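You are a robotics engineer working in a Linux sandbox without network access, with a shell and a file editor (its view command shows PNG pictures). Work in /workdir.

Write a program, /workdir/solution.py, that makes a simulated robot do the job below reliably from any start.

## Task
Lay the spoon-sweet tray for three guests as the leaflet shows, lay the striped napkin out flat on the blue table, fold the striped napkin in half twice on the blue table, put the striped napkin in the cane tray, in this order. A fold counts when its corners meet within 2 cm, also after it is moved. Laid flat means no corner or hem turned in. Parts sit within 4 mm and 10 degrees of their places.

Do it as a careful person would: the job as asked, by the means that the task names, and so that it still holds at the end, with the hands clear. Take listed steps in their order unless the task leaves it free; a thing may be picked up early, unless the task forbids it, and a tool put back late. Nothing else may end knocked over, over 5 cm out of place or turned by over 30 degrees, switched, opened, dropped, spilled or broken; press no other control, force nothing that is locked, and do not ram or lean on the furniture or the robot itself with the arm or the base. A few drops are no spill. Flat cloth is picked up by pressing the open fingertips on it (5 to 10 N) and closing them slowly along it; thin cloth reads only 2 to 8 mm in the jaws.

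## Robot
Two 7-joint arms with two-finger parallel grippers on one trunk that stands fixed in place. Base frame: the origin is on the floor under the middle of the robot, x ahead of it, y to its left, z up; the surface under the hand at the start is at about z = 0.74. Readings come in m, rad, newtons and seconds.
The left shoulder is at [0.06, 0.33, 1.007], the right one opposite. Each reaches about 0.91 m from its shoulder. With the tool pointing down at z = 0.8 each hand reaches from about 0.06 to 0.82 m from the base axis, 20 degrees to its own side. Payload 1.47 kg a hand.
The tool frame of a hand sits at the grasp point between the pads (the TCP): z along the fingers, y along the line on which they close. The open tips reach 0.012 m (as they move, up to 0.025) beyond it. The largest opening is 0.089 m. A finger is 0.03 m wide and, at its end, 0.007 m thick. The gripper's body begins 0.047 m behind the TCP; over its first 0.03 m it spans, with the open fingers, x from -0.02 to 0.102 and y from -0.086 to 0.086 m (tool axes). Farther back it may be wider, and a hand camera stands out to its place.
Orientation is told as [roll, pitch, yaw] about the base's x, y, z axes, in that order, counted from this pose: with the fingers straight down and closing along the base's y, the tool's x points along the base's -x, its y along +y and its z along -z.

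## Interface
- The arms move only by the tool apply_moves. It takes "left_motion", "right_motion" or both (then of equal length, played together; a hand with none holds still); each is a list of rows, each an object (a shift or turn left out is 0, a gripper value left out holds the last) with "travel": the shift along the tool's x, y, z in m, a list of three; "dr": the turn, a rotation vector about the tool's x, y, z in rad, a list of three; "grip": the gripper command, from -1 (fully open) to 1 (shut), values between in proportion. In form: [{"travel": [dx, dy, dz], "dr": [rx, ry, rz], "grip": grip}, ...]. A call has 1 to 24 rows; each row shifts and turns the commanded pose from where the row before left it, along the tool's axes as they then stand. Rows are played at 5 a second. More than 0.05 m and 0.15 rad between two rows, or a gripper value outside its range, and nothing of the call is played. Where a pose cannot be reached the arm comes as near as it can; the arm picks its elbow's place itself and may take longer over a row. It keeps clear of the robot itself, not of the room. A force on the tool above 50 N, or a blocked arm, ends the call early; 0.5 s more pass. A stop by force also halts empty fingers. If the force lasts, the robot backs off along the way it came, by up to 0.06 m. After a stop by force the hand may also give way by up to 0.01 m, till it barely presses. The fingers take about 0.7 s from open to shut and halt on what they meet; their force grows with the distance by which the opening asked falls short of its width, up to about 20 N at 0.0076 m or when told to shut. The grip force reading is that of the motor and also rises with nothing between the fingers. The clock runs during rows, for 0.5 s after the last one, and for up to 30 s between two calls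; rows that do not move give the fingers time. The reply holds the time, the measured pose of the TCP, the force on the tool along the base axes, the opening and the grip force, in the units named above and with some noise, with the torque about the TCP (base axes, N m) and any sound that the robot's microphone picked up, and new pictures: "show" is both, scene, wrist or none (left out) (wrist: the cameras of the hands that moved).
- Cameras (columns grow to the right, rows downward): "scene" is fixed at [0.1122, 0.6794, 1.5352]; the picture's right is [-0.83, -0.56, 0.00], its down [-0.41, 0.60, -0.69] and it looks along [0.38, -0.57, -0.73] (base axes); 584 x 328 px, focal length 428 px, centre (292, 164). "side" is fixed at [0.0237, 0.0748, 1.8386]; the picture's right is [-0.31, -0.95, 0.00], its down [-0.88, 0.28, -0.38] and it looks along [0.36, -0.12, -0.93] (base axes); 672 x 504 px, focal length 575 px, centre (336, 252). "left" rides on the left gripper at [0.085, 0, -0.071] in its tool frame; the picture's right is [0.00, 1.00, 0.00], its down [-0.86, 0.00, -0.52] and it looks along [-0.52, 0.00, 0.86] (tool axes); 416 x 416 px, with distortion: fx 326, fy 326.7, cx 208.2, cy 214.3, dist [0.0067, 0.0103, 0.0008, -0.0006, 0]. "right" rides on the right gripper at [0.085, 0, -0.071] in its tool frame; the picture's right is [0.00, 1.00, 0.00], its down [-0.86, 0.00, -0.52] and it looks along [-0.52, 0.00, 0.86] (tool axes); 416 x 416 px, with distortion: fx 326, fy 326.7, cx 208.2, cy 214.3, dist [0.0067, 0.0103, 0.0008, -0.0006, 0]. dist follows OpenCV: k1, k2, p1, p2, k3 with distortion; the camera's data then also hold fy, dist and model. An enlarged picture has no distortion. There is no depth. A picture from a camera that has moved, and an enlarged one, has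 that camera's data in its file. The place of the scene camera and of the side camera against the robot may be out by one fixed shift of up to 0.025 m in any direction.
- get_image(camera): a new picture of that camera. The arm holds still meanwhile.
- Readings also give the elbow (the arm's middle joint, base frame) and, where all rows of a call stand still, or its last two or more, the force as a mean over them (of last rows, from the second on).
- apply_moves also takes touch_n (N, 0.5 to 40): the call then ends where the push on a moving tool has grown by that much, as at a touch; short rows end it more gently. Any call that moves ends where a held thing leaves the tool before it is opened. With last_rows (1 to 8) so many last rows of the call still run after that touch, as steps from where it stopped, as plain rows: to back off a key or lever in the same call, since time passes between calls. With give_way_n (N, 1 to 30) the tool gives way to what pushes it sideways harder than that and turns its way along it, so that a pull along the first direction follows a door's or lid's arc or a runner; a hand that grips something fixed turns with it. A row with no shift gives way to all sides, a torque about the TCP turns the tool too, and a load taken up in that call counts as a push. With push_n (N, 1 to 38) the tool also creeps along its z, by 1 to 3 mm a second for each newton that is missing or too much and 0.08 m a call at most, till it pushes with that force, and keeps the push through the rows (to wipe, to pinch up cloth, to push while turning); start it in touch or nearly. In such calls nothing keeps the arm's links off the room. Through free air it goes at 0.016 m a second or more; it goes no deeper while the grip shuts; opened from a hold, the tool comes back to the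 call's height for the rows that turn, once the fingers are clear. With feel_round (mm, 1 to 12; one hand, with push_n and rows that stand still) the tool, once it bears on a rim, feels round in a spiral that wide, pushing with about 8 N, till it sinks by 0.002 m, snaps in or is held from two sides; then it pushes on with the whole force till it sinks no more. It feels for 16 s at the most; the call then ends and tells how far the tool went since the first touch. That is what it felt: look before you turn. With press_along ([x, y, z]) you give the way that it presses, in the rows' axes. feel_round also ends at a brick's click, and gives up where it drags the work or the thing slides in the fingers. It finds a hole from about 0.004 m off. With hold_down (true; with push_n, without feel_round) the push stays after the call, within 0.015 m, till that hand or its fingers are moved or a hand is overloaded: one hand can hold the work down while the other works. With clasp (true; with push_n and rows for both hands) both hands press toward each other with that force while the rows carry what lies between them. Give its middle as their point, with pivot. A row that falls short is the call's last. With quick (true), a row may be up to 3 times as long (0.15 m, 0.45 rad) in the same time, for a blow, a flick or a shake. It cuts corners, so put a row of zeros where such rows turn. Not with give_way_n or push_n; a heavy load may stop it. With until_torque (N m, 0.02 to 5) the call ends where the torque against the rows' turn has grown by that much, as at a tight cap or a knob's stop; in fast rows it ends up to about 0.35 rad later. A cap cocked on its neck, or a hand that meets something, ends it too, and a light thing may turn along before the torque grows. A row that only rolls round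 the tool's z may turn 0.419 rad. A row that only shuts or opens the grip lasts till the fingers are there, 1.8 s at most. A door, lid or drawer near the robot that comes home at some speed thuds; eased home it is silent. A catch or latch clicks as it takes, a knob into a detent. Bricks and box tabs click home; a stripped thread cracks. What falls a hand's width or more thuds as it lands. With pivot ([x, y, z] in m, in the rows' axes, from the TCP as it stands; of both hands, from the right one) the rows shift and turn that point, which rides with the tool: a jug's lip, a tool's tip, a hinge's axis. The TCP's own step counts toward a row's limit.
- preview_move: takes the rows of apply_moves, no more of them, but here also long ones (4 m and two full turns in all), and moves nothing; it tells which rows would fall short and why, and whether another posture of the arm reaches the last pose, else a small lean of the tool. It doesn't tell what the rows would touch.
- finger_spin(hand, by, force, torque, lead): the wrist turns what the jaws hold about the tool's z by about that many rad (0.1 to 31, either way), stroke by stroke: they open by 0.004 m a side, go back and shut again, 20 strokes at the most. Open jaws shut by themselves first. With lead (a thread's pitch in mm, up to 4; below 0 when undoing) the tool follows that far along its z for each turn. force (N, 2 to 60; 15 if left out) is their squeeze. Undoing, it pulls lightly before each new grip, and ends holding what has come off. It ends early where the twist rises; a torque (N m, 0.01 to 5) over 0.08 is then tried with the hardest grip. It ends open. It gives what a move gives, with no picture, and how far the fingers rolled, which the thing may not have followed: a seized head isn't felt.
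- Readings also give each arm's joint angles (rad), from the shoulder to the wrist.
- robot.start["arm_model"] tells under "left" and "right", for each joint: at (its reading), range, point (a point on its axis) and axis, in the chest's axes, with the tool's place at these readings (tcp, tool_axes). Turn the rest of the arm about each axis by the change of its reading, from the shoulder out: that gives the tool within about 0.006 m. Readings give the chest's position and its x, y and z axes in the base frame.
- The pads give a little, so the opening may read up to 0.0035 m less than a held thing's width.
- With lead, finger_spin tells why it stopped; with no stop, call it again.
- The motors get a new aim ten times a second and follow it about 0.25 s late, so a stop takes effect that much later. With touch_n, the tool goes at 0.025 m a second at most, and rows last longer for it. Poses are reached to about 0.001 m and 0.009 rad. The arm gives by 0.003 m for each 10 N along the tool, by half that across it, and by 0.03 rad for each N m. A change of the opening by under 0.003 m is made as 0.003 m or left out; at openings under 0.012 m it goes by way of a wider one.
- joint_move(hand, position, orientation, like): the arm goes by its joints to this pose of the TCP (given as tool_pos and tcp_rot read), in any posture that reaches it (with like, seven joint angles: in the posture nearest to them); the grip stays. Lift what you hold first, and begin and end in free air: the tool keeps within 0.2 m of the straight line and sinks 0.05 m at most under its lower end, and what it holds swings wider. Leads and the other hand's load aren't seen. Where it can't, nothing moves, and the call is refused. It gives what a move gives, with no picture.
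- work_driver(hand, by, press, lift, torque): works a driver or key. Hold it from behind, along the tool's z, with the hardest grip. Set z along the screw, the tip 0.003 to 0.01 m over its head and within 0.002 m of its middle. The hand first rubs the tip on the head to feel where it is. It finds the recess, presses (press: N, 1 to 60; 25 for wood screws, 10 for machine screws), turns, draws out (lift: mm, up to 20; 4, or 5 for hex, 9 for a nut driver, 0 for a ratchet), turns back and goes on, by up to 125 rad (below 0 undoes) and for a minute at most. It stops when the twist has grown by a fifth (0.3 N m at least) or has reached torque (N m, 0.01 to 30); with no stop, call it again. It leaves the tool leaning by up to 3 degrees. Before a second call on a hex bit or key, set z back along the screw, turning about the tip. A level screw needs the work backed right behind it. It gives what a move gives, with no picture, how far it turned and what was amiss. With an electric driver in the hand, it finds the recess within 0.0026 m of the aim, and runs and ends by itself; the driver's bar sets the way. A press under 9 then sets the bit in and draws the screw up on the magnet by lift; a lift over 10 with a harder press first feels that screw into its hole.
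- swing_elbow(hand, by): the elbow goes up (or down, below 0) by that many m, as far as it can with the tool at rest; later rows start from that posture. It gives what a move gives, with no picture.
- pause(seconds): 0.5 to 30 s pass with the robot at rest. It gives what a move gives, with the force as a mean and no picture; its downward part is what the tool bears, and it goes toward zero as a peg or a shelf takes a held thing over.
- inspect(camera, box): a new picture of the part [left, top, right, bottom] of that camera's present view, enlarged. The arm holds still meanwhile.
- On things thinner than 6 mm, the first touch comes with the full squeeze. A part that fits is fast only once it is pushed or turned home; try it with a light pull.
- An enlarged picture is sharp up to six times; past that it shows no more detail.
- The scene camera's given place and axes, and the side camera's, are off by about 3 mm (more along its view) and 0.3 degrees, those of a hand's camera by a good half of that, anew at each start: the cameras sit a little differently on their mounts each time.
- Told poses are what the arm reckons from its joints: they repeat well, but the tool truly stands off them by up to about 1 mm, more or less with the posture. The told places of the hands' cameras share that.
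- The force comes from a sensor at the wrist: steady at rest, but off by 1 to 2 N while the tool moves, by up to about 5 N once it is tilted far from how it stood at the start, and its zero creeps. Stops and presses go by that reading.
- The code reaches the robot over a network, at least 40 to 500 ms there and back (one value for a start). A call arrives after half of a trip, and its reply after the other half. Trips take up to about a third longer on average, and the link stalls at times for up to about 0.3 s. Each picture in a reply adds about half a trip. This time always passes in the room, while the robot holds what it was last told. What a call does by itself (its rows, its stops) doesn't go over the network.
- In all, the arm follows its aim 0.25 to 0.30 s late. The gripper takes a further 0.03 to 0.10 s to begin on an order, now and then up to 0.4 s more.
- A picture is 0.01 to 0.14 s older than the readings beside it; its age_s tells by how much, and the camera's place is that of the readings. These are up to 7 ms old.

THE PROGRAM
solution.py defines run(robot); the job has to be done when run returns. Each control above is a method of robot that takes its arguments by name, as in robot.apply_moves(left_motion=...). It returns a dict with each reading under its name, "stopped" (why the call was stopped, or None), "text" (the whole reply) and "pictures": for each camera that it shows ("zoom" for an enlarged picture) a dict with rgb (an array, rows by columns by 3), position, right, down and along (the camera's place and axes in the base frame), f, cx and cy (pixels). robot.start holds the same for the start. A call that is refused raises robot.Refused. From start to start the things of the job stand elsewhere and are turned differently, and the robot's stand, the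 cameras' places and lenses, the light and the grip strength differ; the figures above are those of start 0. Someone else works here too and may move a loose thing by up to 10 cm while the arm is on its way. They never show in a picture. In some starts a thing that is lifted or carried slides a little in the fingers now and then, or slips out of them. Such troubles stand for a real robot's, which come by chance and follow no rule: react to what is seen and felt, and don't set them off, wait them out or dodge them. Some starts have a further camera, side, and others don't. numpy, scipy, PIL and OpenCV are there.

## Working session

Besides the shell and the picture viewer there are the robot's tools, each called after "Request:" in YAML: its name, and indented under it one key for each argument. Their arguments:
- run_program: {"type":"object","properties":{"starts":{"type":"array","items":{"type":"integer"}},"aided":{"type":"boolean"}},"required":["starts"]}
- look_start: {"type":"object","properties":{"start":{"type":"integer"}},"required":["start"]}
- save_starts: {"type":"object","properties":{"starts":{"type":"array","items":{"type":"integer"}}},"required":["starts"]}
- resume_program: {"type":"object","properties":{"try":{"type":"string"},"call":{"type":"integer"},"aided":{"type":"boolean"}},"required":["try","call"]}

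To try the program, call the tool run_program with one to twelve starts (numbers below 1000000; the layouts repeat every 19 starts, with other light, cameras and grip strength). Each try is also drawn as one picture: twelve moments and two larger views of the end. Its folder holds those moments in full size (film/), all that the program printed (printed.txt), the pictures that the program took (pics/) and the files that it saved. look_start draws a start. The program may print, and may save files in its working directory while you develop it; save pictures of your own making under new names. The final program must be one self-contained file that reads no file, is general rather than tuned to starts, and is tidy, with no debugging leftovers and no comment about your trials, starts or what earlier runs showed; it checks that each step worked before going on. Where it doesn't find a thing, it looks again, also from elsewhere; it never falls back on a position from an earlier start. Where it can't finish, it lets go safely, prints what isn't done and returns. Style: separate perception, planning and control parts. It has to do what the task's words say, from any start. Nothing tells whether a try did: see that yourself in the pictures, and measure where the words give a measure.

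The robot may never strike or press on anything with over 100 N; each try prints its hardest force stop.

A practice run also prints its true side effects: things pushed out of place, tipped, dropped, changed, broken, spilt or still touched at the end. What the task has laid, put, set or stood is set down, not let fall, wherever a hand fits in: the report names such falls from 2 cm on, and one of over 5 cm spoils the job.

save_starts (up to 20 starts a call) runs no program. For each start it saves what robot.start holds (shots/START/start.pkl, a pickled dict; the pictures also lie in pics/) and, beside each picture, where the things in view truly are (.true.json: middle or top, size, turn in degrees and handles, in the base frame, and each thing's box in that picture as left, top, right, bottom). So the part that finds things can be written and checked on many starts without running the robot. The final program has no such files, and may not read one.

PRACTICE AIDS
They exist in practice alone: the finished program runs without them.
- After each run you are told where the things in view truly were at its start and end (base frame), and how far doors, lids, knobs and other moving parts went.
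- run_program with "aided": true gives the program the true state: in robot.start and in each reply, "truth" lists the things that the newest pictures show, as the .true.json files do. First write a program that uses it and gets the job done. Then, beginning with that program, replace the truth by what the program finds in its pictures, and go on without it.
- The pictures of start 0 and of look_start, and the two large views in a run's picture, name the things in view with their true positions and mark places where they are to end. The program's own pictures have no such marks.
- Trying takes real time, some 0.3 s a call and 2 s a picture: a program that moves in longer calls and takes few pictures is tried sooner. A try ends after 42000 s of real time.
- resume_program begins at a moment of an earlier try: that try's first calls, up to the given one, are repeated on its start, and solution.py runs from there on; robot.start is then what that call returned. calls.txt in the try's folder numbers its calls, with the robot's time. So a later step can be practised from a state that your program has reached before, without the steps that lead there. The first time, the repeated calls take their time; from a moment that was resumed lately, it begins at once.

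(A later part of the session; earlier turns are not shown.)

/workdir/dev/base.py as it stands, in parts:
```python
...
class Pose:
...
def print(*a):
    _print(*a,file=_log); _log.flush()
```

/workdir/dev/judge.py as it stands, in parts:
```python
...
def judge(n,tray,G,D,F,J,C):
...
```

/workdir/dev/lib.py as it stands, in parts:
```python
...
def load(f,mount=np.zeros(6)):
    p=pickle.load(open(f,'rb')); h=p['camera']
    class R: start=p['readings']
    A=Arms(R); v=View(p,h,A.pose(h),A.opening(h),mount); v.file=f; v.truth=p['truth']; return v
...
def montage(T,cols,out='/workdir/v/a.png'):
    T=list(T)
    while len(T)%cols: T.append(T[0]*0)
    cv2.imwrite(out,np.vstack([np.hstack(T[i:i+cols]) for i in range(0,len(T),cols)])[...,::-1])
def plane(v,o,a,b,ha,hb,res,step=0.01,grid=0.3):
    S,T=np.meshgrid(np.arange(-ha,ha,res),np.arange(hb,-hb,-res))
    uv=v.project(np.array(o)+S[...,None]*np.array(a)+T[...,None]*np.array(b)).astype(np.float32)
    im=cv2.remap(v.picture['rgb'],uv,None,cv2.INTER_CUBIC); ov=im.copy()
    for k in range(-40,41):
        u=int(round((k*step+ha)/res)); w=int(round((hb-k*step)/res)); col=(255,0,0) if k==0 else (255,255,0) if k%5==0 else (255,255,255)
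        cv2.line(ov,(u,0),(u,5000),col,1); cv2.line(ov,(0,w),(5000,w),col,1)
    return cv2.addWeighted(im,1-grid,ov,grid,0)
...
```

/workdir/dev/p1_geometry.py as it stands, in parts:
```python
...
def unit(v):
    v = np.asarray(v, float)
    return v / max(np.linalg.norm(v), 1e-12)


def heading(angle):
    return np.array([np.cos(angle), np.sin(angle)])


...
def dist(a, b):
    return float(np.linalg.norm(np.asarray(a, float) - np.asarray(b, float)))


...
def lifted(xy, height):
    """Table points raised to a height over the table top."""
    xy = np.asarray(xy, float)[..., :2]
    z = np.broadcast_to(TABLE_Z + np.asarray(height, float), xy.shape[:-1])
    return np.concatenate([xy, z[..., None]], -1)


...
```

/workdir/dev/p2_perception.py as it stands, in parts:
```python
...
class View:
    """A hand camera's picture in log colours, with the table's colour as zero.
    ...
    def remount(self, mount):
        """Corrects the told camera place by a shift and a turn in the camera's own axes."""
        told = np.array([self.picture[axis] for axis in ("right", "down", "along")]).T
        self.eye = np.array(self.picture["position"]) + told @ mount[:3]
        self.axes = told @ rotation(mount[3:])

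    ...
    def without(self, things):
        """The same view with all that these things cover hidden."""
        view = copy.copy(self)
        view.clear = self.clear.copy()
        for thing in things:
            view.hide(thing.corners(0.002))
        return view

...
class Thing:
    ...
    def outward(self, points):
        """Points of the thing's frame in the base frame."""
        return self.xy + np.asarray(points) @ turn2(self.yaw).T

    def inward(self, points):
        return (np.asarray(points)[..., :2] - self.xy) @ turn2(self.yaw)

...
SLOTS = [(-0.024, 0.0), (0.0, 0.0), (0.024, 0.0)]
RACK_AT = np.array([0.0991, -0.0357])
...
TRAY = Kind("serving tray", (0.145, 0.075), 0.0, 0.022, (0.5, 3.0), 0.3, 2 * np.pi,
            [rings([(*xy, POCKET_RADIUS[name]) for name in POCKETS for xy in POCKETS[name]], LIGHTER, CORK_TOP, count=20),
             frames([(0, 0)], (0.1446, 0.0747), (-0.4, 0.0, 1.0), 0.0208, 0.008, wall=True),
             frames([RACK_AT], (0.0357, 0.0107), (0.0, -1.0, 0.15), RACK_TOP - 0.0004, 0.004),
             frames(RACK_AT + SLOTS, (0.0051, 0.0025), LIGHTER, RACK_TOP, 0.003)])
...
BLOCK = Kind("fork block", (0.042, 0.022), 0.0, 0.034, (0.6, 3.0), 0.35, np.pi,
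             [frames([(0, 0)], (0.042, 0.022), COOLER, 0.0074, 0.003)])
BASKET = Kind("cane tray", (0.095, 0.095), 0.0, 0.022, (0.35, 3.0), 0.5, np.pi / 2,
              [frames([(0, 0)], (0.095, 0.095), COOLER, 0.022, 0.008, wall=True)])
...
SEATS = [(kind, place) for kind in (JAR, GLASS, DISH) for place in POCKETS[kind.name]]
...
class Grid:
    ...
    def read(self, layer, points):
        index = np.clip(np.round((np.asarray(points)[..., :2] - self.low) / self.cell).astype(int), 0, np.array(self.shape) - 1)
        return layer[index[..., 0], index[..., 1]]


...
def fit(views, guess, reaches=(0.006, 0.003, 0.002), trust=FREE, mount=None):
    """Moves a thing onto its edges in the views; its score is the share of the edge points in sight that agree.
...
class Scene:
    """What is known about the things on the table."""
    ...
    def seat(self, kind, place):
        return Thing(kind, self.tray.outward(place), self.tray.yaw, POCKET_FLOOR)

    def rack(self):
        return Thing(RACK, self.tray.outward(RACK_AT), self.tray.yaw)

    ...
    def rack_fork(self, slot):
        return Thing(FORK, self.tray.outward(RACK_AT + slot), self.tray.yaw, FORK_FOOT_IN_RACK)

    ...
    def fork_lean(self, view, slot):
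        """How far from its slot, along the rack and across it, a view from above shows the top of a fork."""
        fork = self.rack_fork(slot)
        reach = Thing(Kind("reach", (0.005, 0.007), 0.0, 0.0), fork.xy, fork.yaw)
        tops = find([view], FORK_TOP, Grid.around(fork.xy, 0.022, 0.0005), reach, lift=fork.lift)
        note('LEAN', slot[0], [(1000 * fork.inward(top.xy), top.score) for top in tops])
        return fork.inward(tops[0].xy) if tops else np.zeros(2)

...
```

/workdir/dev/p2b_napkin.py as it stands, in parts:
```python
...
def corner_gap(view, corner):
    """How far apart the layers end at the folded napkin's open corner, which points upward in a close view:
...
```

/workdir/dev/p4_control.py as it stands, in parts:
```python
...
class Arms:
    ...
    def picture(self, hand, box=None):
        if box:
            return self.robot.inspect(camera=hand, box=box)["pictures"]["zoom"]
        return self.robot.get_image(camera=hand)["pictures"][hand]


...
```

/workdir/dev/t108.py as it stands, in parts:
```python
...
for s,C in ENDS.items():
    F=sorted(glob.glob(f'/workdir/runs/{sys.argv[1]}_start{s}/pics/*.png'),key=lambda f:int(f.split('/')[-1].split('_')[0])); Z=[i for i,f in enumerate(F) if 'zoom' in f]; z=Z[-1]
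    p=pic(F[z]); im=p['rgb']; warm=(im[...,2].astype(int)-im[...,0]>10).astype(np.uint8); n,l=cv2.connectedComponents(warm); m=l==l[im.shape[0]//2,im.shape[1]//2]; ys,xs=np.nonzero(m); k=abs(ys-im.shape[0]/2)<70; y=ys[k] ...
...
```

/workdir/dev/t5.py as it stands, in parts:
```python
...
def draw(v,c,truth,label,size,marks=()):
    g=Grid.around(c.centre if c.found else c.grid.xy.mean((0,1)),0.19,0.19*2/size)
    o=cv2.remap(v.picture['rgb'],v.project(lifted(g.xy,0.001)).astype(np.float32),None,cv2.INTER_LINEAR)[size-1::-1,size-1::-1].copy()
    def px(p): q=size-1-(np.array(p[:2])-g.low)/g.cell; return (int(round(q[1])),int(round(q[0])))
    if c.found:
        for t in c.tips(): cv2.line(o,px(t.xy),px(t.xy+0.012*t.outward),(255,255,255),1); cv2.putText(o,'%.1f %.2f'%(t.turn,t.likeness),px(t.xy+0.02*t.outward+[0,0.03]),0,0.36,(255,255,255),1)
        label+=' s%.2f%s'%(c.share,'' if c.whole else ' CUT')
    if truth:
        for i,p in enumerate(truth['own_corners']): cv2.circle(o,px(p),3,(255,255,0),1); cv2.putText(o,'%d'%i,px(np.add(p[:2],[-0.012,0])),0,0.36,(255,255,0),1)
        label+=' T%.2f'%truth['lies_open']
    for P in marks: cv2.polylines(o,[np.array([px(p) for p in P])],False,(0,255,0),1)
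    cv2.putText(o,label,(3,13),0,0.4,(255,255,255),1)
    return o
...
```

View /workdir/runs/080_start380/film.png

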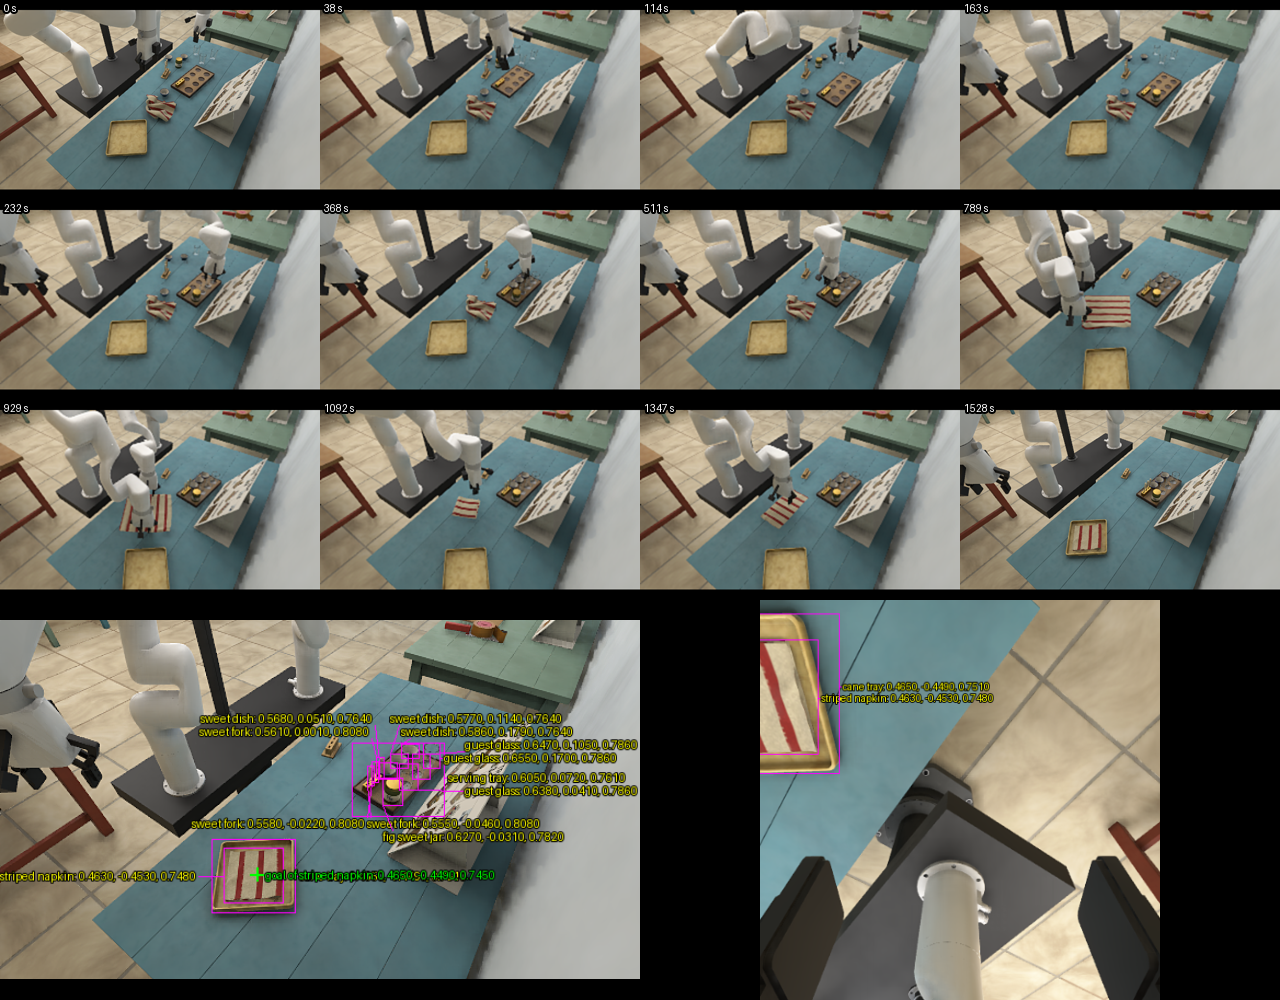

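```bash
cd /workdir/dev; cat p5_tray.py
```

```text
def ring(count, radii, stride):
    """Spots on an ellipse, each far round from the one before."""
    return [np.multiply(radii, heading(2.5 + 2 * np.pi * stride * i / count)) for i in range(count)]


SPIRAL = sorted(patch(np.arange(-3, 4) * 0.0015, np.arange(-1, 2) * 0.0016), key=lambda step: np.hypot(step[0], 0.9 * step[1]))
PROBES = [(step, 0.0) for step in (SPIRAL[0], *ring(7, (0.0026, 0.0023), 2), SPIRAL[0], *ring(11, (0.0046, 0.0042), 4))]
FORK_PROBES = [(step, turn) for count in (5, 9, 13) for turn in (0.0, 0.2, -0.2) for step in SPIRAL[:count]]
FORK_STIFFNESS, ROCKING_OPENING, FORK_LEAN_LIMITS = 4000, 0.036, (0.0052, 0.0068)


@dataclass
class Hold:
    """A part in the jaws: where its foot and its outline are in the tool's frame."""
    part: Thing
    plan: Transfer
    grasp: Pose
    foot: np.ndarray
    outline: np.ndarray


class TrayLayer:
    """Sets the jar, the glasses, the dishes and the forks into the serving tray."""

    def __init__(self, bench):
        self.bench, self.arms, self.scene = bench, bench.arms, bench.scene
        self.fork_holds = {}

    def lay(self):
        for _ in range(3):
            for seat in SEATS:
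                if seat not in self.scene.seated:
                    persist(f"a {seat[0].name} is not in its pocket", self.seat_part, *seat, attempts=10)
            if self.all_seated():
                break
        else:
            raise Trouble("not all parts stay in their pockets")
        for slot in self.fork_order():
            persist("a fork is not in the rack", self.stand_fork, slot)
        self.straighten_forks()

    def all_seated(self):
        """Looks down on the tray from two sides. A part that neither view shows in its pocket is searched for anew."""
        bench, scene = self.bench, self.scene
        hand = max(HANDS, key=lambda hand: (hand in bench.calibrated, -dist(scene.tray.xy, SHOULDER[hand][:2])))
        bench.take_turn(hand)
        doubted = list(scene.seated)
        for turn in (0.0, 0.9, -0.9):
            bench.travel(hand, overview_pose(hand, scene.tray.xy, 0.33, turn), MAX_OPENING)
            view = bench.look(hand)
            scene.refresh(view, scene.tray)
            for seat in list(doubted):
                found = fit([view], scene.seat(*seat))
                note('CHECK', seat[0].name, (found.xy - scene.seat(*seat).xy) * 1000, found.score)
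                if found.score > (0.75 if seat[0] is GLASS else 0.85) and dist(found.xy, scene.seat(*seat).xy) < 0.005:
                    doubted.remove(seat)
            if not doubted:
                return True
        scene.seated = [seat for seat in scene.seated if seat not in doubted]
        bench.survey()
        return False

    def fork_order(self):
        """The rack's slots, beginning farthest from the camera, so that no fork hides the next slot."""
        scene = self.scene
        plan = plan_transfer(scene.block_fork(SLOTS[1]), scene.rack_fork(SLOTS[1]), scene.solids())
        return sorted(SLOTS, key=lambda slot: -scene.rack_fork(slot).xy @ heading(plan.place.yaw))

    def seat_part(self, kind, place):
        scene = self.scene
        for part in [part for part in scene.loose if part.kind in STOOD_UP]:
            self.stand_up(part)
        parts = [part for part in scene.loose if part.kind is kind]
        if not parts:
            self.bench.survey()
            raise Setback("it is not to be seen")
        part = min(parts, key=lambda part: (part.lift == 0, dist(part.xy, scene.tray.xy)))
        if part.lift:
            self.move(part, Thing(kind, bare_spot((part.xy + SHARED_REACH) / 2, 0.07, scene)))
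        hold = self.pick(part, lambda: part, lambda: scene.seat(kind, place))
        scene.loose.remove(part)
        self.put(hold, lambda: scene.seat(kind, place))
        self.bench.let_go(hold.plan.hand, GRIPS[kind.name].opening(GRIPS[kind.name].room_after))
        found = scene.seat(kind, place)
        seen = scene.refresh(self.bench.look(hold.plan.hand), found)
        note('SEATED', kind.name, (found.xy - scene.seat(kind, place).xy) * 1000, seen)
        if seen and (dist(found.xy, scene.seat(kind, place).xy) > 0.004 or kind is DISH and found.score < 0.75):
            scene.loose.append(found)
            raise Setback("it does not sit in it")
        scene.seated.append((kind, place))

    def stand_fork(self, slot):
        scene = self.scene
        if not scene.forks_in_block:
            raise Trouble("a fork is not in the rack: none is left in the block")
        source = min(scene.forks_in_block, key=lambda slot: (slot == SLOTS[1], scene.block_fork(slot).xy[0]))
        hold = self.pick(scene.block, lambda: scene.block_fork(source), lambda: scene.rack_fork(slot))
        scene.forks_in_block.remove(source)
        self.put(hold, lambda: scene.rack_fork(slot))
        self.arms.set_opening([hold.plan.hand], GRIPS["fork"].opening(GRIPS["fork"].room_after), rows=4)
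        self.fork_holds[slot] = hold
        self.rock_fork(slot)
        scene.forks_in_rack.append(slot)

    def rocking_pose(self, slot):
        """The pose with the fingertips beside the top of a fork in the rack."""
        hold, fork = self.fork_holds[slot], self.scene.rack_fork(slot)
        return grasp_pose(fork, self.held_over(hold, fork, 0.0).yaw, hold.plan.tilt).moved(up=0.02)

    def rock_fork(self, slot):
        """Nudges a fork's handle until the slot stops it, which turns the tines square.
        Then nudges it back a little past upright, where it rests against the slot's side."""
        arms, hand, middle = self.arms, self.fork_holds[slot].plan.hand, self.rocking_pose(slot)
        across = unit(middle.R[:2, 1])

        def push(shift):
            arms.play({hand: arms.rows({hand: [middle.moved(across * shift)]}, 0.02, ROCKING_OPENING)[hand] + [STILL] * 3})
            return (arms.pose(hand).xy - middle.xy) @ across, arms.force(hand)[:2] @ across

        push(0.0)
        _, free = push(0.011)
        for shift in np.arange(0.0175, 0.028, 0.0008):
            reached, force = push(shift)
            if free - force > 1.2:
                break
        else:
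            self.bench.let_go(hand, ROCKING_OPENING)
            raise Trouble("a fork does not stand in the rack")
        back = reached - (free - force) / FORK_STIFFNESS - ROCKING_OPENING - 0.0009
        push(back + 0.004)
        if push(back + 0.0003)[0] > back + 0.0009:
            push(back + 0.0003)
        note('ROCK', 1000 * (back + ROCKING_OPENING + 0.0009), free - force, 1000 * ((arms.pose(hand).xy - middle.xy) @ across - back))
        arms.go(hand, arms.pose(hand).moved(across * 0.001, 0.016), speed=0.01)
        self.bench.let_go(hand, ROCKING_OPENING)

    def shift_handle(self, slot, way):
        """Grips the top of a fork and takes it a little way along the rack."""
        arms, hand, pose = self.arms, self.fork_holds[slot].plan.hand, self.rocking_pose(slot).moved(up=-0.006)
        along = way * heading(self.scene.rack_fork(slot).yaw)
        first = pose.moved(-along * (0.003 - 0.002 * way * np.sign(slot[0])))
        if arms.go(hand, first, touch_n=5) == "done":
            arms.set_opening([hand], 0.002, rows=6)
            arms.go(hand, arms.pose(hand).moved(0.006 * along), speed=0.01, touch_n=4)
            arms.set_opening([hand], ROCKING_OPENING, rows=6)

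    def straighten_forks(self):
        """Looks down on the rack, and rocks those forks again that lean too far."""
        bench, scene = self.bench, self.scene
        hand = self.fork_holds[scene.forks_in_rack[-1]].plan.hand
        for _ in range(4):
            bench.take_turn(hand)
            bench.travel(hand, overview_pose(hand, scene.rack().xy, 0.31), MAX_OPENING)
            view = bench.look(hand)
            scene.refresh(view, scene.tray, least_shift=0.004)
            leans = np.array([scene.fork_lean(view, slot) for slot in SLOTS])
            leans[:, 0] -= np.median(leans[:, 0])
            leaning = [(slot, lean) for slot, lean in zip(SLOTS, leans) if (np.abs(lean) > FORK_LEAN_LIMITS).any()]
            if not leaning:
                break
            for slot, lean in leaning:
                hand = self.fork_holds[slot].plan.hand
                bench.take_turn(hand)
                bench.travel(hand, self.rocking_pose(slot).moved(up=0.04), ROCKING_OPENING)
                if abs(lean[0]) > FORK_LEAN_LIMITS[0]:
                    self.shift_handle(slot, -np.sign(lean[0]))
                self.rock_fork(slot)
        bench.park(hand)

    def stand_up(self, part):
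        """Lays a fallen part down where there is room round it, grips it aslant, and turns it onto its foot."""
        arms, bench, scene, grip = self.arms, self.bench, self.scene, GRIPS[part.kind.name]
        hand, place = righting_place(part, scene)
        note('RIGHT', hand, place.xy, place.yaw)
        for other in [other for other in scene.loose if other is not part and other.kind not in STOOD_UP]:
            if part.gap(other.corners()).min() < 0.03 and plan_transfer(part, place, scene.solids()).cost > 20:
                self.move(other, Thing(other.kind, bare_spot(other.xy, 0.08, scene)))
                hand, place = righting_place(part, scene)
        self.move(part, place)
        bench.take_turn(hand)
        astride, opening = grasp_pose(part, place.yaw + np.pi, 0.0), grip.opening(0.012)
        bench.travel(hand, astride.moved(up=HOVER), opening)
        arms.go(hand, astride.moved(up=0.04))
        if arms.go(hand, astride, touch_n=8) != "done":
            arms.go(hand, astride.moved(up=HOVER))
            bench.survey()
            raise Setback("the fingers met something")
        top_ahead = self.widens_ahead(hand, place.yaw) if part.kind is FALLEN_GLASS else np.cos(part.yaw - place.yaw) > 0
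        aslant, upright = righting_poses(part, place.yaw, top_ahead)
        arms.go(hand, aslant, speed=0.06, opening=opening)
        arms.set_opening([hand], 0.03, rows=6)
        note('ASLANT', top_ahead, arms.opening(hand))
        if arms.opening(hand) > 0.035:
            arms.go(hand, aslant.at_height(0.07), upright.moved(up=0.03), speed=0.06)
            arms.go(hand, upright.moved(up=-0.015), speed=0.01, touch_n=3)
        bench.let_go(hand, opening)
        scene.loose[scene.loose.index(part)] = Thing(STOOD_UP[part.kind], upright.xy)

    def widens_ahead(self, hand, way):
        """Feels at two places whether a glass between the fingers grows wider along a way, toward its mouth."""
        arms, pose, widths = self.arms, self.arms.pose(hand), []
        for along in (-0.011, 0.011):
            arms.go(hand, pose.moved(along * heading(way)), speed=0.06)
            arms.set_opening([hand], 0.03, rows=6)
            widths.append(arms.opening(hand))
            arms.set_opening([hand], 0.058, rows=3)
        note('WIDTHS', np.array(widths) * 1000)
        return widths[1] > widths[0]

    def move(self, part, goal):
        """Takes a loose part to another place on the table."""
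        hold = self.pick(part, lambda: part, lambda: goal)
        self.scene.loose.remove(part)
        pose = self.held_over(hold, goal, 0.0)
        self.set_down(hold, pose, 0.0)
        part.xy, part.yaw, part.lift = goal.xy, part.yaw + pose.yaw - hold.grasp.yaw, 0.0
        self.scene.loose.append(part)

    def hover_over(self, mark, part, goal):
        """Plans a part's transfer and brings the open hand over it, again if a close look shows things moved."""
        bench, scene = self.bench, self.scene
        grip = GRIPS[part().kind.name]
        for _ in range(4):
            plan = plan_transfer(part(), goal(), scene.solids())
            note('PLAN', part().kind.name, plan)
            planned = [thing.xy for thing in scene.standing()]
            bench.take_turn(plan.hand)
            bench.calibrate(plan.hand, scene.tray)
            bench.travel(plan.hand, plan.pick.moved(up=HOVER), grip.opening(grip.room_before))
            view = bench.look(plan.hand)
            if not scene.refresh(view, mark):
                bench.survey()
                raise Setback("it is not where it was")
            for thing in scene.loose:
                if thing is not mark and dist(thing.xy, mark.xy) < 0.15 and view.sees(thing.corners()) > 0.8:
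                    scene.refresh(view, thing)
            if max(dist(xy, thing.xy) for xy, thing in zip(planned, scene.standing())) < 0.012:
                return plan
        raise Setback("it is never found where it was last seen")

    def pick(self, mark, part, goal):
        """Grips a part, whose place follows from the `mark`; `part` and `goal` tell where they are now."""
        arms, plan = self.arms, self.hover_over(mark, part, goal)
        part, hand = part(), plan.hand
        grip = GRIPS[part.kind.name]
        yaw = plan.pick.yaw + (wrap(part.yaw - plan.pick.yaw, np.pi) if part.kind.period else 0)
        grasp = grasp_pose(part, yaw, plan.tilt)
        above = grasp.moved(up=part.kind.height - grip.tips_at + 0.006)
        arms.go(hand, above)
        arms.settle(hand, above, tolerance=0.001)
        if arms.go(hand, grasp, touch_n=8) != "done":
            arms.go(hand, grasp.moved(up=HOVER))
            raise Setback("the fingers met something")
        arms.settle(hand, grasp)
        arms.set_opening([hand], max(grip.width - 0.009, 0), rows=5)
        if not grip.holds(arms.opening(hand)):
            self.bench.let_go(hand, grip.opening(grip.room_before))
            raise Setback("the jaws missed it")
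        grasp = arms.pose(hand)
        return Hold(part, plan, grasp, (lifted(part.xy, part.lift) - grasp.p) @ grasp.R * [1, 0, 1],
                    (part.corners() - grasp.p) @ grasp.R)

    def in_hand(self, hold):
        """The held part as it stands now."""
        pose = self.arms.pose(hold.plan.hand)
        foot = pose.p + pose.R @ hold.foot
        return Thing(hold.part.kind, foot[:2], pose.yaw, foot[2] - TABLE_Z)

    def check_hold(self, hold):
        """Gives up a part that has left the jaws, and sets one back that has slid far in them."""
        hand = hold.plan.hand
        if not GRIPS[hold.part.kind.name].holds(self.arms.opening(hand)):
            self.arms.rest()
            if self.arms.squeeze(hand) > 4:
                self.put_back(hold)
            self.bench.survey()
            raise Setback("it slipped in the fingers")

    def held_over(self, hold, goal, height, offset=(0.0, 0.0), turn=0.0):
        """The pose that holds a part's foot at a height over its goal, offset along the tool's level axes and turned."""
        yaw = hold.plan.place.yaw + (wrap(goal.yaw - hold.plan.place.yaw, np.pi) if goal.kind.period else 0)
        pose = Pose([0, 0, 0], yaw + turn, heading(yaw + turn) * hold.plan.tilt)
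        return pose.at(lifted(goal.xy + turn2(yaw) @ offset, height) - pose.R @ hold.foot)

    def sight_tines(self, hold):
        """Holds a fork over the bare table to see where its foot is, since it turns easily between the pads."""
        hand, pose = hold.plan.hand, self.arms.pose(hold.plan.hand)
        sight = pose.R @ (hold.foot - CAMERA_AT)
        to_table = pose.R @ hold.foot - 0.13 * sight / sight[2]
        spot = bare_spot(pose.xy + to_table[:2], 0.06, self.scene)
        for ahead in (0.0, 0.025, -0.025):
            self.bench.travel(hand, pose.at(lifted(spot + (ahead, 0.0), 0) - to_table), load=hold.outline)
            self.check_hold(hold)
            foot = fork_foot(self.bench.look(hand), hold.foot)
            if foot is not None:
                hold.foot = foot * (1, 0.4, 1)
                break
        note('TINES', hold.foot * 1000)

    def aim(self, hold, goal, rim):
        """Holds a part over its goal as a close look shows it; looks from higher up if the tray is not there."""
        bench, scene, hand = self.bench, self.scene, hold.plan.hand
        if hold.part.kind is FORK:
            self.sight_tines(hold)
        for rise in (0.13, 0.2, None):
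            bench.travel(hand, self.held_over(hold, goal(), rim + 0.06), load=hold.outline)
            self.check_hold(hold)
            landmark = scene.rack() if goal().kind is FORK else Thing(POCKET[goal().kind.name], goal().xy)
            if scene.align_tray(bench.look(hand), landmark, self.in_hand(hold)) or not rise:
                return
            bench.travel(hand, self.held_over(hold, goal(), rim + rise), load=hold.outline)
            scene.refresh(bench.look(hand), scene.tray, [self.in_hand(hold)], least_shift=0.008)

    def probe(self, hold, start, lowest):
        """Lowers a part from a pose until it touches. Gives its foot's height then, or None without a touch."""
        arms, hand = self.arms, hold.plan.hand
        touched = arms.go(hand, start, touch_n=5) != "done"
        if not touched:
            arms.settle(hand, start, hold.foot)
            down = lowest - self.in_hand(hold).lift
            touched = arms.go(hand, arms.pose(hand).moved(up=down), speed=0.007, touch_n=3) != "done"
        return self.in_hand(hold).lift if touched else None

    def put(self, hold, goal):
        """Carries a part to its goal and lowers it, at places round about while it meets the rim.
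        A part may have slid in the jaws, so a step between two touches tells the floor as well as its height does.
        A part that sinks by less than that has come askew, and is taken anew."""
        arms, hand, is_fork = self.arms, hold.plan.hand, hold.part.kind is FORK
        rim, floor, pattern = RACK_TOP if is_fork else CORK_TOP, goal().lift, FORK_PROBES if is_fork else PROBES
        arms.go(hand, arms.pose(hand).moved(up=0.045), speed=0.08)
        self.check_hold(hold)
        probes, touches, clear = list(pattern), [], rim + 0.012
        for count in range(len(pattern)):
            offset, turn = probe = probes.pop(0)
            if not touches or not offset.any():
                self.aim(hold, goal, rim)
            depth = self.probe(hold, self.held_over(hold, goal(), clear, offset, turn), floor - 0.005)
            note('DOWN', hold.part.kind.name, count, offset * 1000, turn, depth or 0.0)
            self.check_hold(hold)
            if depth is None or depth > rim + 0.018:
                arms.go(hand, arms.pose(hand).moved(up=0.03), speed=0.05)
                probes, touches = list(pattern), []
                continue
            doubt = (0.4 if is_fork or not touches else 0.27) * (rim - floor)
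            if depth < floor + doubt or any(-doubt < other - depth - (rim - floor) < 0.003 for other, _ in touches):
                return
            if touches and not is_fork and depth < touches[-1][0] - 0.0025:
                break
            if is_fork and len(touches) > 1 and all(abs(other - depth) < 0.0015 for other, _ in touches[:2]):
                hold.foot[2], depth, touches = hold.foot[2] + depth - rim, rim, [(rim, probe)]
            lower = [spot for other, spot in touches if depth - other > (rim - floor) / 2]
            probes = lower[:1] + probes
            touches = [(depth, probe)] + ([] if lower else touches)
            clear = depth + 0.004 + (rim - floor) * (depth < floor + 0.018)
            arms.go(hand, arms.pose(hand).moved(up=clear - depth), speed=0.05)
        self.put_back(hold)
        self.bench.survey()
        raise Setback("it does not go in")

    def set_down(self, hold, pose, lift):
        """Lowers a part by touch onto ground of a height, from over a pose, and lets go of it."""
        hand, grip = hold.plan.hand, GRIPS[hold.part.kind.name]
        self.arms.go(hand, self.arms.pose(hand).moved(up=0.04), speed=0.08)
        self.bench.travel(hand, pose.moved(up=0.06), load=hold.outline + (0, 0, 0.04))
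        if self.arms.squeeze(hand) < 4:
            self.bench.survey()
            raise Setback("it slipped out of the fingers")
        self.probe(hold, pose.moved(up=0.03), lift - 0.005)
        self.bench.let_go(hand, grip.opening(grip.room_after))

    def put_back(self, hold):
        """Sets a part down where it was taken from."""
        part = hold.part
        self.set_down(hold, hold.grasp, part.lift)
        if part.kind is FORK:
            self.scene.forks_in_block.insert(0, min(SLOTS, key=lambda slot: dist(self.scene.block.outward(slot), part.xy)))
```

```bash
cd /workdir/dev && cat > t121.py <<'EOF'
# corner close-ups of a final-build run with the gap that the program measured
from lib import *
import json,judge
ENDS={}
judge.judge=lambda n,*a: ENDS.__setitem__(n,np.array(a[-1])/1000)
exec(open('j%s.py'%sys.argv[1]).read())
def view_of(f):
    p=json.load(open(f[:-3]+'json')); p['rgb']=cv2.imread(f)[...,::-1].copy(); return View(p,'right',Pose([0,0,5]),0.08,np.zeros(6))
T=[]
for s,C in ENDS.items():
    F=sorted(glob.glob(f'/workdir/runs/{sys.argv[1]}_start{s}/pics/*zoom*.png'),key=lambda f:int(f.split('/')[-1].split('_')[0]))
    for f in F:
        v=view_of(f)
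        if v.axes[2,2]<-0.8: continue
        t=v.eye+0.22*v.axes[:,2]; xy=t[:2]-0.012*unit(v.axes[:2,2]); g=corner_gap(v,xy)
        im=np.ascontiguousarray(v.picture['rgb'][140:340,58:358][::-1,::-1]); lab='%d %s gap %.1f'%(s,f.split('/')[-1][:3],1000*g)+(' end E%.1f'%(1000*np.linalg.norm(C[:,None]-C,axis=-1).max()) if f==F[-1] else '')
        cv2.putText(im,lab,(4,195),0,.5,(255,255,0),1); T.append(im); print(lab)
montage(T,4)
EOF
OMP_NUM_THREADS=1 python t121.py 080
```

```text
374 727 gap 13.6
374 740 gap 11.4 end E13.9
375 816 gap 4.9 end E6.3
376 448 gap 10.9 end E13.1
377 854 gap 9.4 end E19.5
378 624 gap 10.2 end E11.2
379 884 gap 6.9 end E17.5
380 534 gap 16.7
380 547 gap 15.7
380 677 gap 3.0 end E6.2
381 602 gap 6.6 end E8.1
382 453 gap 9.9 end E14.0
383 111 gap 10.1 end E17.5
384 557 gap 8.1 end E19.4
385 482 gap 10.8 end E10.8
```

View /workdir/v/a.png

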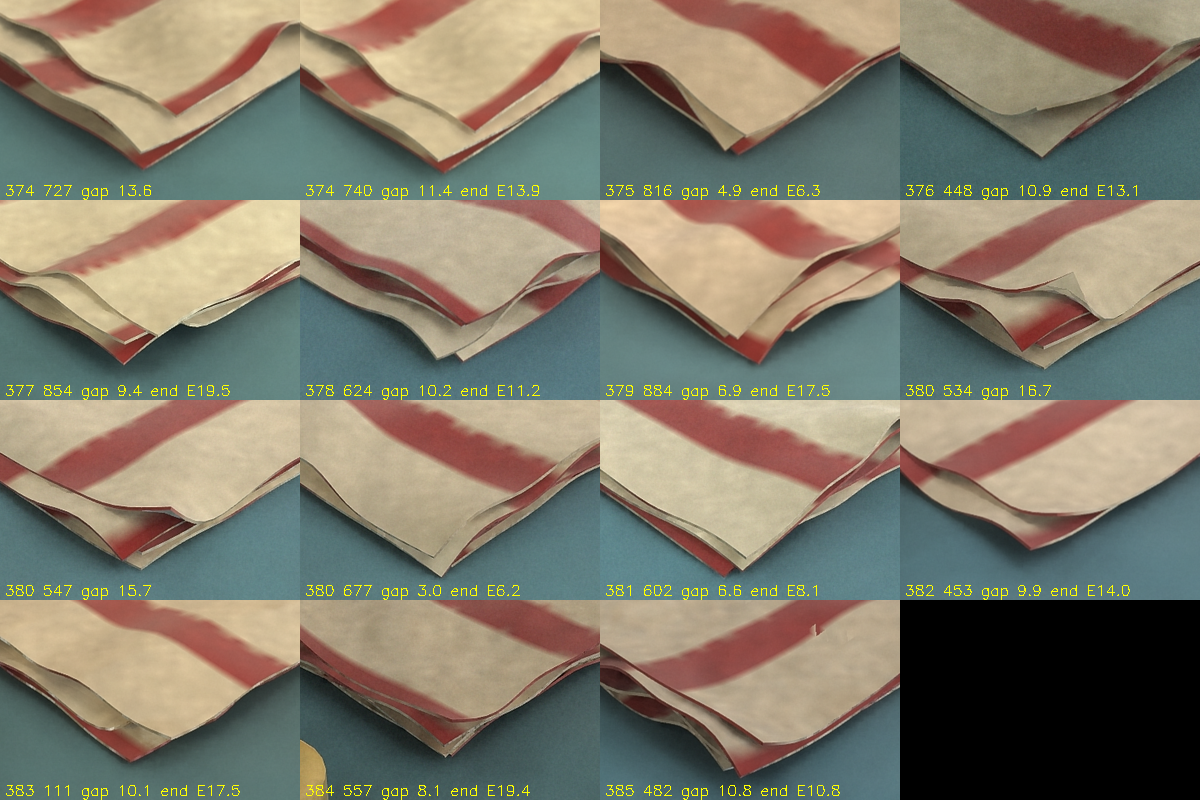

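```bash
cd /workdir/dev && grep -n "def fork_lean" -A24 p2_perception.py; grep -n "RACK_AT\|SLOTS =\|^FORK =\|RACK_TOP\b.*=" p2_perception.py; tail -30 ../runs/080_start376/calls.txt | cut -c1-150; ls ../runs/080_start376/pics | tail -8
```

```text
524:    def fork_lean(self, view, slot):
525-        """How far from its slot, along the rack and across it, a view from above shows the top of a fork."""
526-        fork = self.rack_fork(slot)
527-        reach = Thing(Kind("reach", (0.005, 0.007), 0.0, 0.0), fork.xy, fork.yaw)
528-        tops = find([view], FORK_TOP, Grid.around(fork.xy, 0.022, 0.0005), reach, lift=fork.lift)
529-        note('LEAN', slot[0], [(1000 * fork.inward(top.xy), top.score) for top in tops])
530-        return fork.inward(tops[0].xy) if tops else np.zeros(2)
531-
532-    def align_tray(self, view, landmark, *held):
533-        """Shifts the tray by what a view shows of one of its pockets or its rack. Tells whether that was seen."""
534-        found = fit([view.without([*self.upright(), *held])], landmark, (0.006, 0.003, 0.0015), UNTURNED)
535-        note('   align', (found.xy - landmark.xy) * 1000, found.score)
536-        if found.score >= 0.65:
537-            self.tray.xy = self.tray.xy + found.xy - landmark.xy
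538-        return found.score >= 0.65
167:CORK_TOP, POCKET_FLOOR, RACK_TOP = 0.016, 0.008, 0.042
172:SLOTS = [(-0.024, 0.0), (0.0, 0.0), (0.024, 0.0)]
173:RACK_AT = np.array([0.0991, -0.0357])
179:             frames([RACK_AT], (0.0357, 0.0107), (0.0, -1.0, 0.15), RACK_TOP - 0.0004, 0.004),
180:             frames(RACK_AT + SLOTS, (0.0051, 0.0025), LIGHTER, RACK_TOP, 0.003)])
192:RACK = Kind("rack", (0.036, 0.0105), 0.0, RACK_TOP, period=np.pi,
201:FORK = Kind("fork", (0.0, 0.004), 0.0055, 0.104, period=np.pi)
426:        return Thing(RACK, self.tray.outward(RACK_AT), self.tray.yaw)
432:        return Thing(FORK, self.tray.outward(RACK_AT + slot), self.tray.yaw, FORK_FOOT_IN_RACK)
426 848.3 s get_image
427 851.0 s apply_moves
428 851.2 s get_image
429 854.6 s apply_moves
430 857.5 s apply_moves
431 860.5 s apply_moves
432 863.4 s apply_moves
433 867.2 s apply_moves
434 869.8 s apply_moves
435 870.0 s get_image
436 876.1 s apply_moves
437 878.7 s apply_moves
438 880.4 s apply_moves
439 883.4 s apply_moves
440 886.9 s apply_moves
441 887.2 s get_image
442 888.7 s apply_moves
443 888.9 s get_image
444 894.2 s apply_moves
445 895.2 s apply_moves
446 896.7 s apply_moves
447 898.4 s apply_moves
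448 900.0 s apply_moves
449 901.9 s apply_moves
450 903.2 s apply_moves
451 908.3 s apply_moves
452 908.6 s get_image
453 912.2 s apply_moves
454 912.4 s get_image
455 917.1 s apply_moves
490_right.json
490_right.png
492_right.json
492_right.png
501_right.json
501_right.png
503_right.json
503_right.png
```

```bash
cd /workdir/dev && cat > t122.py <<'EOF'
# fork leans in the rack pictures of a final-build run
from lib import *
import json,judge
ENDS={}
judge.judge=lambda n,*a: ENDS.__setitem__(n,a)
exec(open('j%s.py'%sys.argv[1]).read())
Scene.fork_lean.__globals__['note']=lambda *a:None
def view_of(f):
    p=json.load(open(f[:-3]+'json')); p['rgb']=cv2.imread(f)[...,::-1].copy(); return View(p,'right',Pose([0,0,5]),0.08,np.zeros(6))
T=[]
for s,(tray,G,D,Fk,J,C) in ENDS.items():
    F=sorted(glob.glob(f'/workdir/runs/{sys.argv[1]}_start{s}/pics/*.png'),key=lambda f:int(f.split('/')[-1].split('_')[0]))
    t=Thing(TRAY,np.array(tray[:2])/1000,np.radians(tray[2])); rack=lifted(t.outward(RACK_AT),0)
    print(s,'true',sorted(tuple(np.round(1000*(t.inward(np.array(f[:2])/1000)-RACK_AT),1).tolist()) for f in Fk))
    for f in F:
        p=json.load(open(f[:-3]+'json'))
        if 'zoom' in f or abs(dist(p['position'],rack)-0.31)>0.003 or abs(np.arccos(unit(rack-p['position'])@p['along'])-0.1)>0.025: continue
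        v=view_of(f); S=Scene(); S.tray=replace(t); S.loose=[]; S.seated=list(SEATS); S.forks_in_rack=list(SLOTS); S.forks_in_block=[]
        S.block=Thing(BLOCK,np.array([0,2.])); S.basket=Thing(BASKET,np.array([0,-2.])); S.leaflet=None
        S.tray=fit([v.without([S.seat(*k) for k in SEATS]+[S.rack_fork(k) for k in SLOTS])],t)
        print('   ',f.split('/')[-1],1000*(S.tray.xy-t.xy),'%.1f %.2f'%(np.degrees(S.tray.yaw),S.tray.score),[np.round(1000*S.fork_lean(v,k),1).tolist() for k in SLOTS])
        if s in (376,374,377):
            im=plane(v,lifted(S.rack().xy,0.112),[*heading(t.yaw),0],[*heading(t.yaw+np.pi/2),0],0.05,0.035,0.00025,grid=0.2)[:280,:400].copy(); cv2.putText(im,'%d %s'%(s,f.split('/')[-1]),(4,14),0,.5,(255,255,0),1); T.append(im)
montage(T,4)
EOF
OMP_NUM_THREADS=1 python t122.py 080
```

```text
374 true [(-24.1, -2.0), (-0.6, 3.0), (23.5, 2.9)]
    419_left.png [4.4344 2.3207] -84.8 0.70 [[-0.6, -8.3], [-1.2, 0.3], [-0.6, -0.3]]
    677_left.png [4.7283 2.3086] -84.7 0.60 [[-0.6, -8.5], [-1.0, 0.2], [-0.6, -0.6]]
    790_left.png [4.7568 2.3558] -84.7 0.63 [[-0.6, -8.4], [-1.1, 0.1], [-0.6, 4.8]]
    809_left.png [4.5807 2.5054] -84.7 0.65 [[-0.5, -8.5], [-1.2, 0.2], [-0.6, -0.8]]
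375 true [(-25.1, 2.1), (-0.9, 1.7), (23.3, 1.3)]
    414_left.png [2.9731 0.1629] -82.0 0.91 [[-1.6, 3.0], [-1.2, 2.8], [-0.9, 3.0]]
    569_left.png [ 2.6895 -0.0598] -82.0 0.92 [[-1.7, 3.0], [-1.3, 2.9], [-1.0, 3.1]]
    770_left.png [2.6569 0.1711] -82.0 0.94 [[-1.6, 3.1], [-1.2, 2.9], [-0.9, 3.0]]
    856_left.png [2.7672 0.1408] -82.0 0.92 [[-1.5, 3.0], [-1.3, 2.8], [-1.0, 2.9]]
376 true [(-24.7, -3.7), (0.3, -3.9), (24.4, -4.0)]
    329_right.png [3.3159 1.9804] -92.4 0.79 [[3.7, -8.4], [4.5, -8.3], [4.8, -8.9]]
    407_right.png [3.3529 1.9232] -92.3 0.78 [[3.7, -8.4], [4.5, -8.4], [4.9, -9.0]]
    503_right.png [3.3172 1.8468] -92.4 0.76 [[3.7, -8.5], [4.6, -8.3], [4.9, -8.9]]
377 true [(-23.1, -1.4), (-0.2, 2.8), (22.8, 3.0)]
    374_left.png [0.7783 3.7261] -92.8 0.91 [[4.1, -4.0], [3.2, 3.8], [2.9, 3.3]]
    810_left.png [0.8623 3.4076] -92.9 0.91 [[4.1, -4.0], [3.4, 3.9], [3.2, 3.4]]
    894_left.png [1.4264 3.6403] -93.1 0.79 [[4.3, -4.3], [3.5, 3.7], [3.4, 3.3]]
378 true [(-24.9, 2.0), (-0.8, 2.1), (23.4, 1.2)]
    363_left.png [4.1825 1.2994] -95.5 0.80 [[-0.9, 0.2], [0.2, 1.2], [0.3, 0.5]]
    568_left.png [4.2325 1.132 ] -95.0 0.62 [[-1.3, -0.6], [-0.2, 0.0], [-0.2, -0.8]]
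    665_left.png [3.8304 1.1476] -95.0 0.64 [[-1.5, -0.5], [-0.4, 0.1], [-0.2, -0.8]]
379 true [(-24.7, 1.4), (-0.7, 0.4), (23.5, 0.5)]
    337_right.png [1.7273 5.2021] -84.0 0.67 [[3.9, 2.2], [4.0, 2.5], [5.3, 3.2]]
    478_right.png [0.5359 4.2266] -83.5 0.98 [[3.2, 2.9], [3.3, 3.0], [4.8, 3.3]]
    671_right.png [3.0323 5.184 ] -84.5 0.73 [[4.2, 1.8], [4.4, 2.3], [8.8, -5.2]]
    695_right.png [2.8572 5.028 ] -84.6 0.78 [[4.3, 1.9], [4.4, 2.3], [4.7, 2.6]]
    833_right.png [2.6627 5.034 ] -84.6 0.83 [[4.2, 2.0], [4.4, 2.5], [4.5, 2.9]]
    927_right.png [0.5421 4.7805] -83.7 0.76 [[3.5, 2.9], [3.8, 3.0], [3.8, 3.1]]
380 true [(-22.7, 2.0), (0.5, 2.2), (24.7, 2.6)]
    363_left.png [1.3931 0.8035] -97.6 0.82 [[3.7, 3.4], [3.9, -9.2], [4.2, 4.0]]
    382_left.png [ 3.9718 -1.565 ] -99.4 0.82 [[2.7, 2.8], [2.8, 3.5], [3.0, 4.9]]
    491_left.png [ 0.9085 -3.5279] -97.9 0.73 [[-0.3, 3.3], [-0.1, 3.3], [0.1, 3.9]]
    615_left.png [ 2.9952 -3.6921] -98.0 0.75 [[-0.2, 1.5], [-0.0, 1.5], [0.3, -10.9]]
    633_left.png [ 1.1025 -3.2967] -97.8 0.67 [[-0.3, 3.1], [-0.2, 3.0], [0.3, 3.1]]
    731_left.png [ 3.8294 -2.063 ] -99.3 0.78 [[2.5, 2.7], [2.6, 3.4], [2.8, 4.1]]
381 true [(-24.6, 1.7), (0.8, 0.3), (23.9, 1.5)]
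    443_left.png [ 3.0804 -0.7552] -98.9 0.91 [[-1.2, 1.7], [0.5, -0.5], [0.4, 2.3]]
    559_left.png [ 3.2509 -0.7421] -98.9 0.86 [[-1.2, 1.7], [0.6, -0.4], [0.3, 2.3]]
    647_left.png [ 2.7416 -0.4966] -98.6 0.74 [[-1.1, 2.1], [0.6, -0.2], [0.4, 2.4]]
382 true [(-24.2, 1.8), (-0.9, 1.3), (23.5, 0.7)]
    320_left.png [ 2.0425 -1.2741] -79.2 0.78 [[-0.2, -0.5], [-0.4, -0.3], [-0.4, -0.6]]
    407_left.png [ 1.9962 -1.3157] -79.2 0.72 [[-0.1, -0.4], [-0.5, -0.2], [-0.2, -0.6]]
    496_left.png [ 2.2394 -1.2595] -79.2 0.68 [[0.0, -0.6], [-0.5, -0.3], [-0.3, -0.7]]
383 true [(-23.4, -2.0), (0.6, -2.6), (23.6, -2.2)]
    315_left.png [ 5.4964 -1.8351] 180.8 0.55 [[3.4, -6.1], [3.2, -7.1], [2.1, -8.3]]
    476_left.png [ 5.7384 -5.4226] 179.2 0.57 [[4.9, -7.5], [4.7, -7.9], [3.6, -8.3]]
    823_left.png [ 5.9126 -5.3546] 179.2 0.56 [[4.8, -7.5], [4.7, -7.7], [3.6, -8.3]]
    927_left.png [ 5.557  -5.4155] 179.1 0.58 [[4.8, -7.5], [4.6, -7.8], [3.6, -8.2]]
    1072_left.png [ 5.6316 -5.3141] 179.1 0.55 [[4.8, -7.5], [4.7, -7.8], [3.6, -8.1]]
    1168_left.png [ 5.7733 -5.137 ] 179.2 0.57 [[4.9, -7.5], [4.7, -7.9], [3.6, -8.3]]
384 true [(-23.8, 2.0), (0.3, 1.9), (24.4, 1.8)]
    387_left.png [ 2.5923 -1.7364] -85.0 0.76 [[-1.5, 0.5], [-1.4, 0.9], [-0.2, 0.4]]
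    514_left.png [ 2.7849 -1.5854] -84.4 0.69 [[-1.9, -0.5], [-1.8, -0.4], [-0.7, -1.1]]
    613_left.png [ 2.7212 -1.5402] -84.4 0.66 [[-1.9, -0.6], [-1.9, -0.5], [-0.7, -1.3]]
385 true [(-23.4, -2.0), (0.8, 2.2), (24.8, 1.4)]
    350_left.png [0.0327 0.0092] -88.0 0.70 [[-1.8, -7.0], [-0.8, 0.0], [0.2, -0.6]]
    428_left.png [-0.1587 -0.0072] -88.1 0.70 [[-1.8, -6.9], [-0.9, 0.1], [0.0, -0.6]]
    524_left.png [-0.1019 -0.2476] -88.0 0.78 [[-1.6, -6.9], [-0.7, 0.1], [0.1, -0.5]]
```

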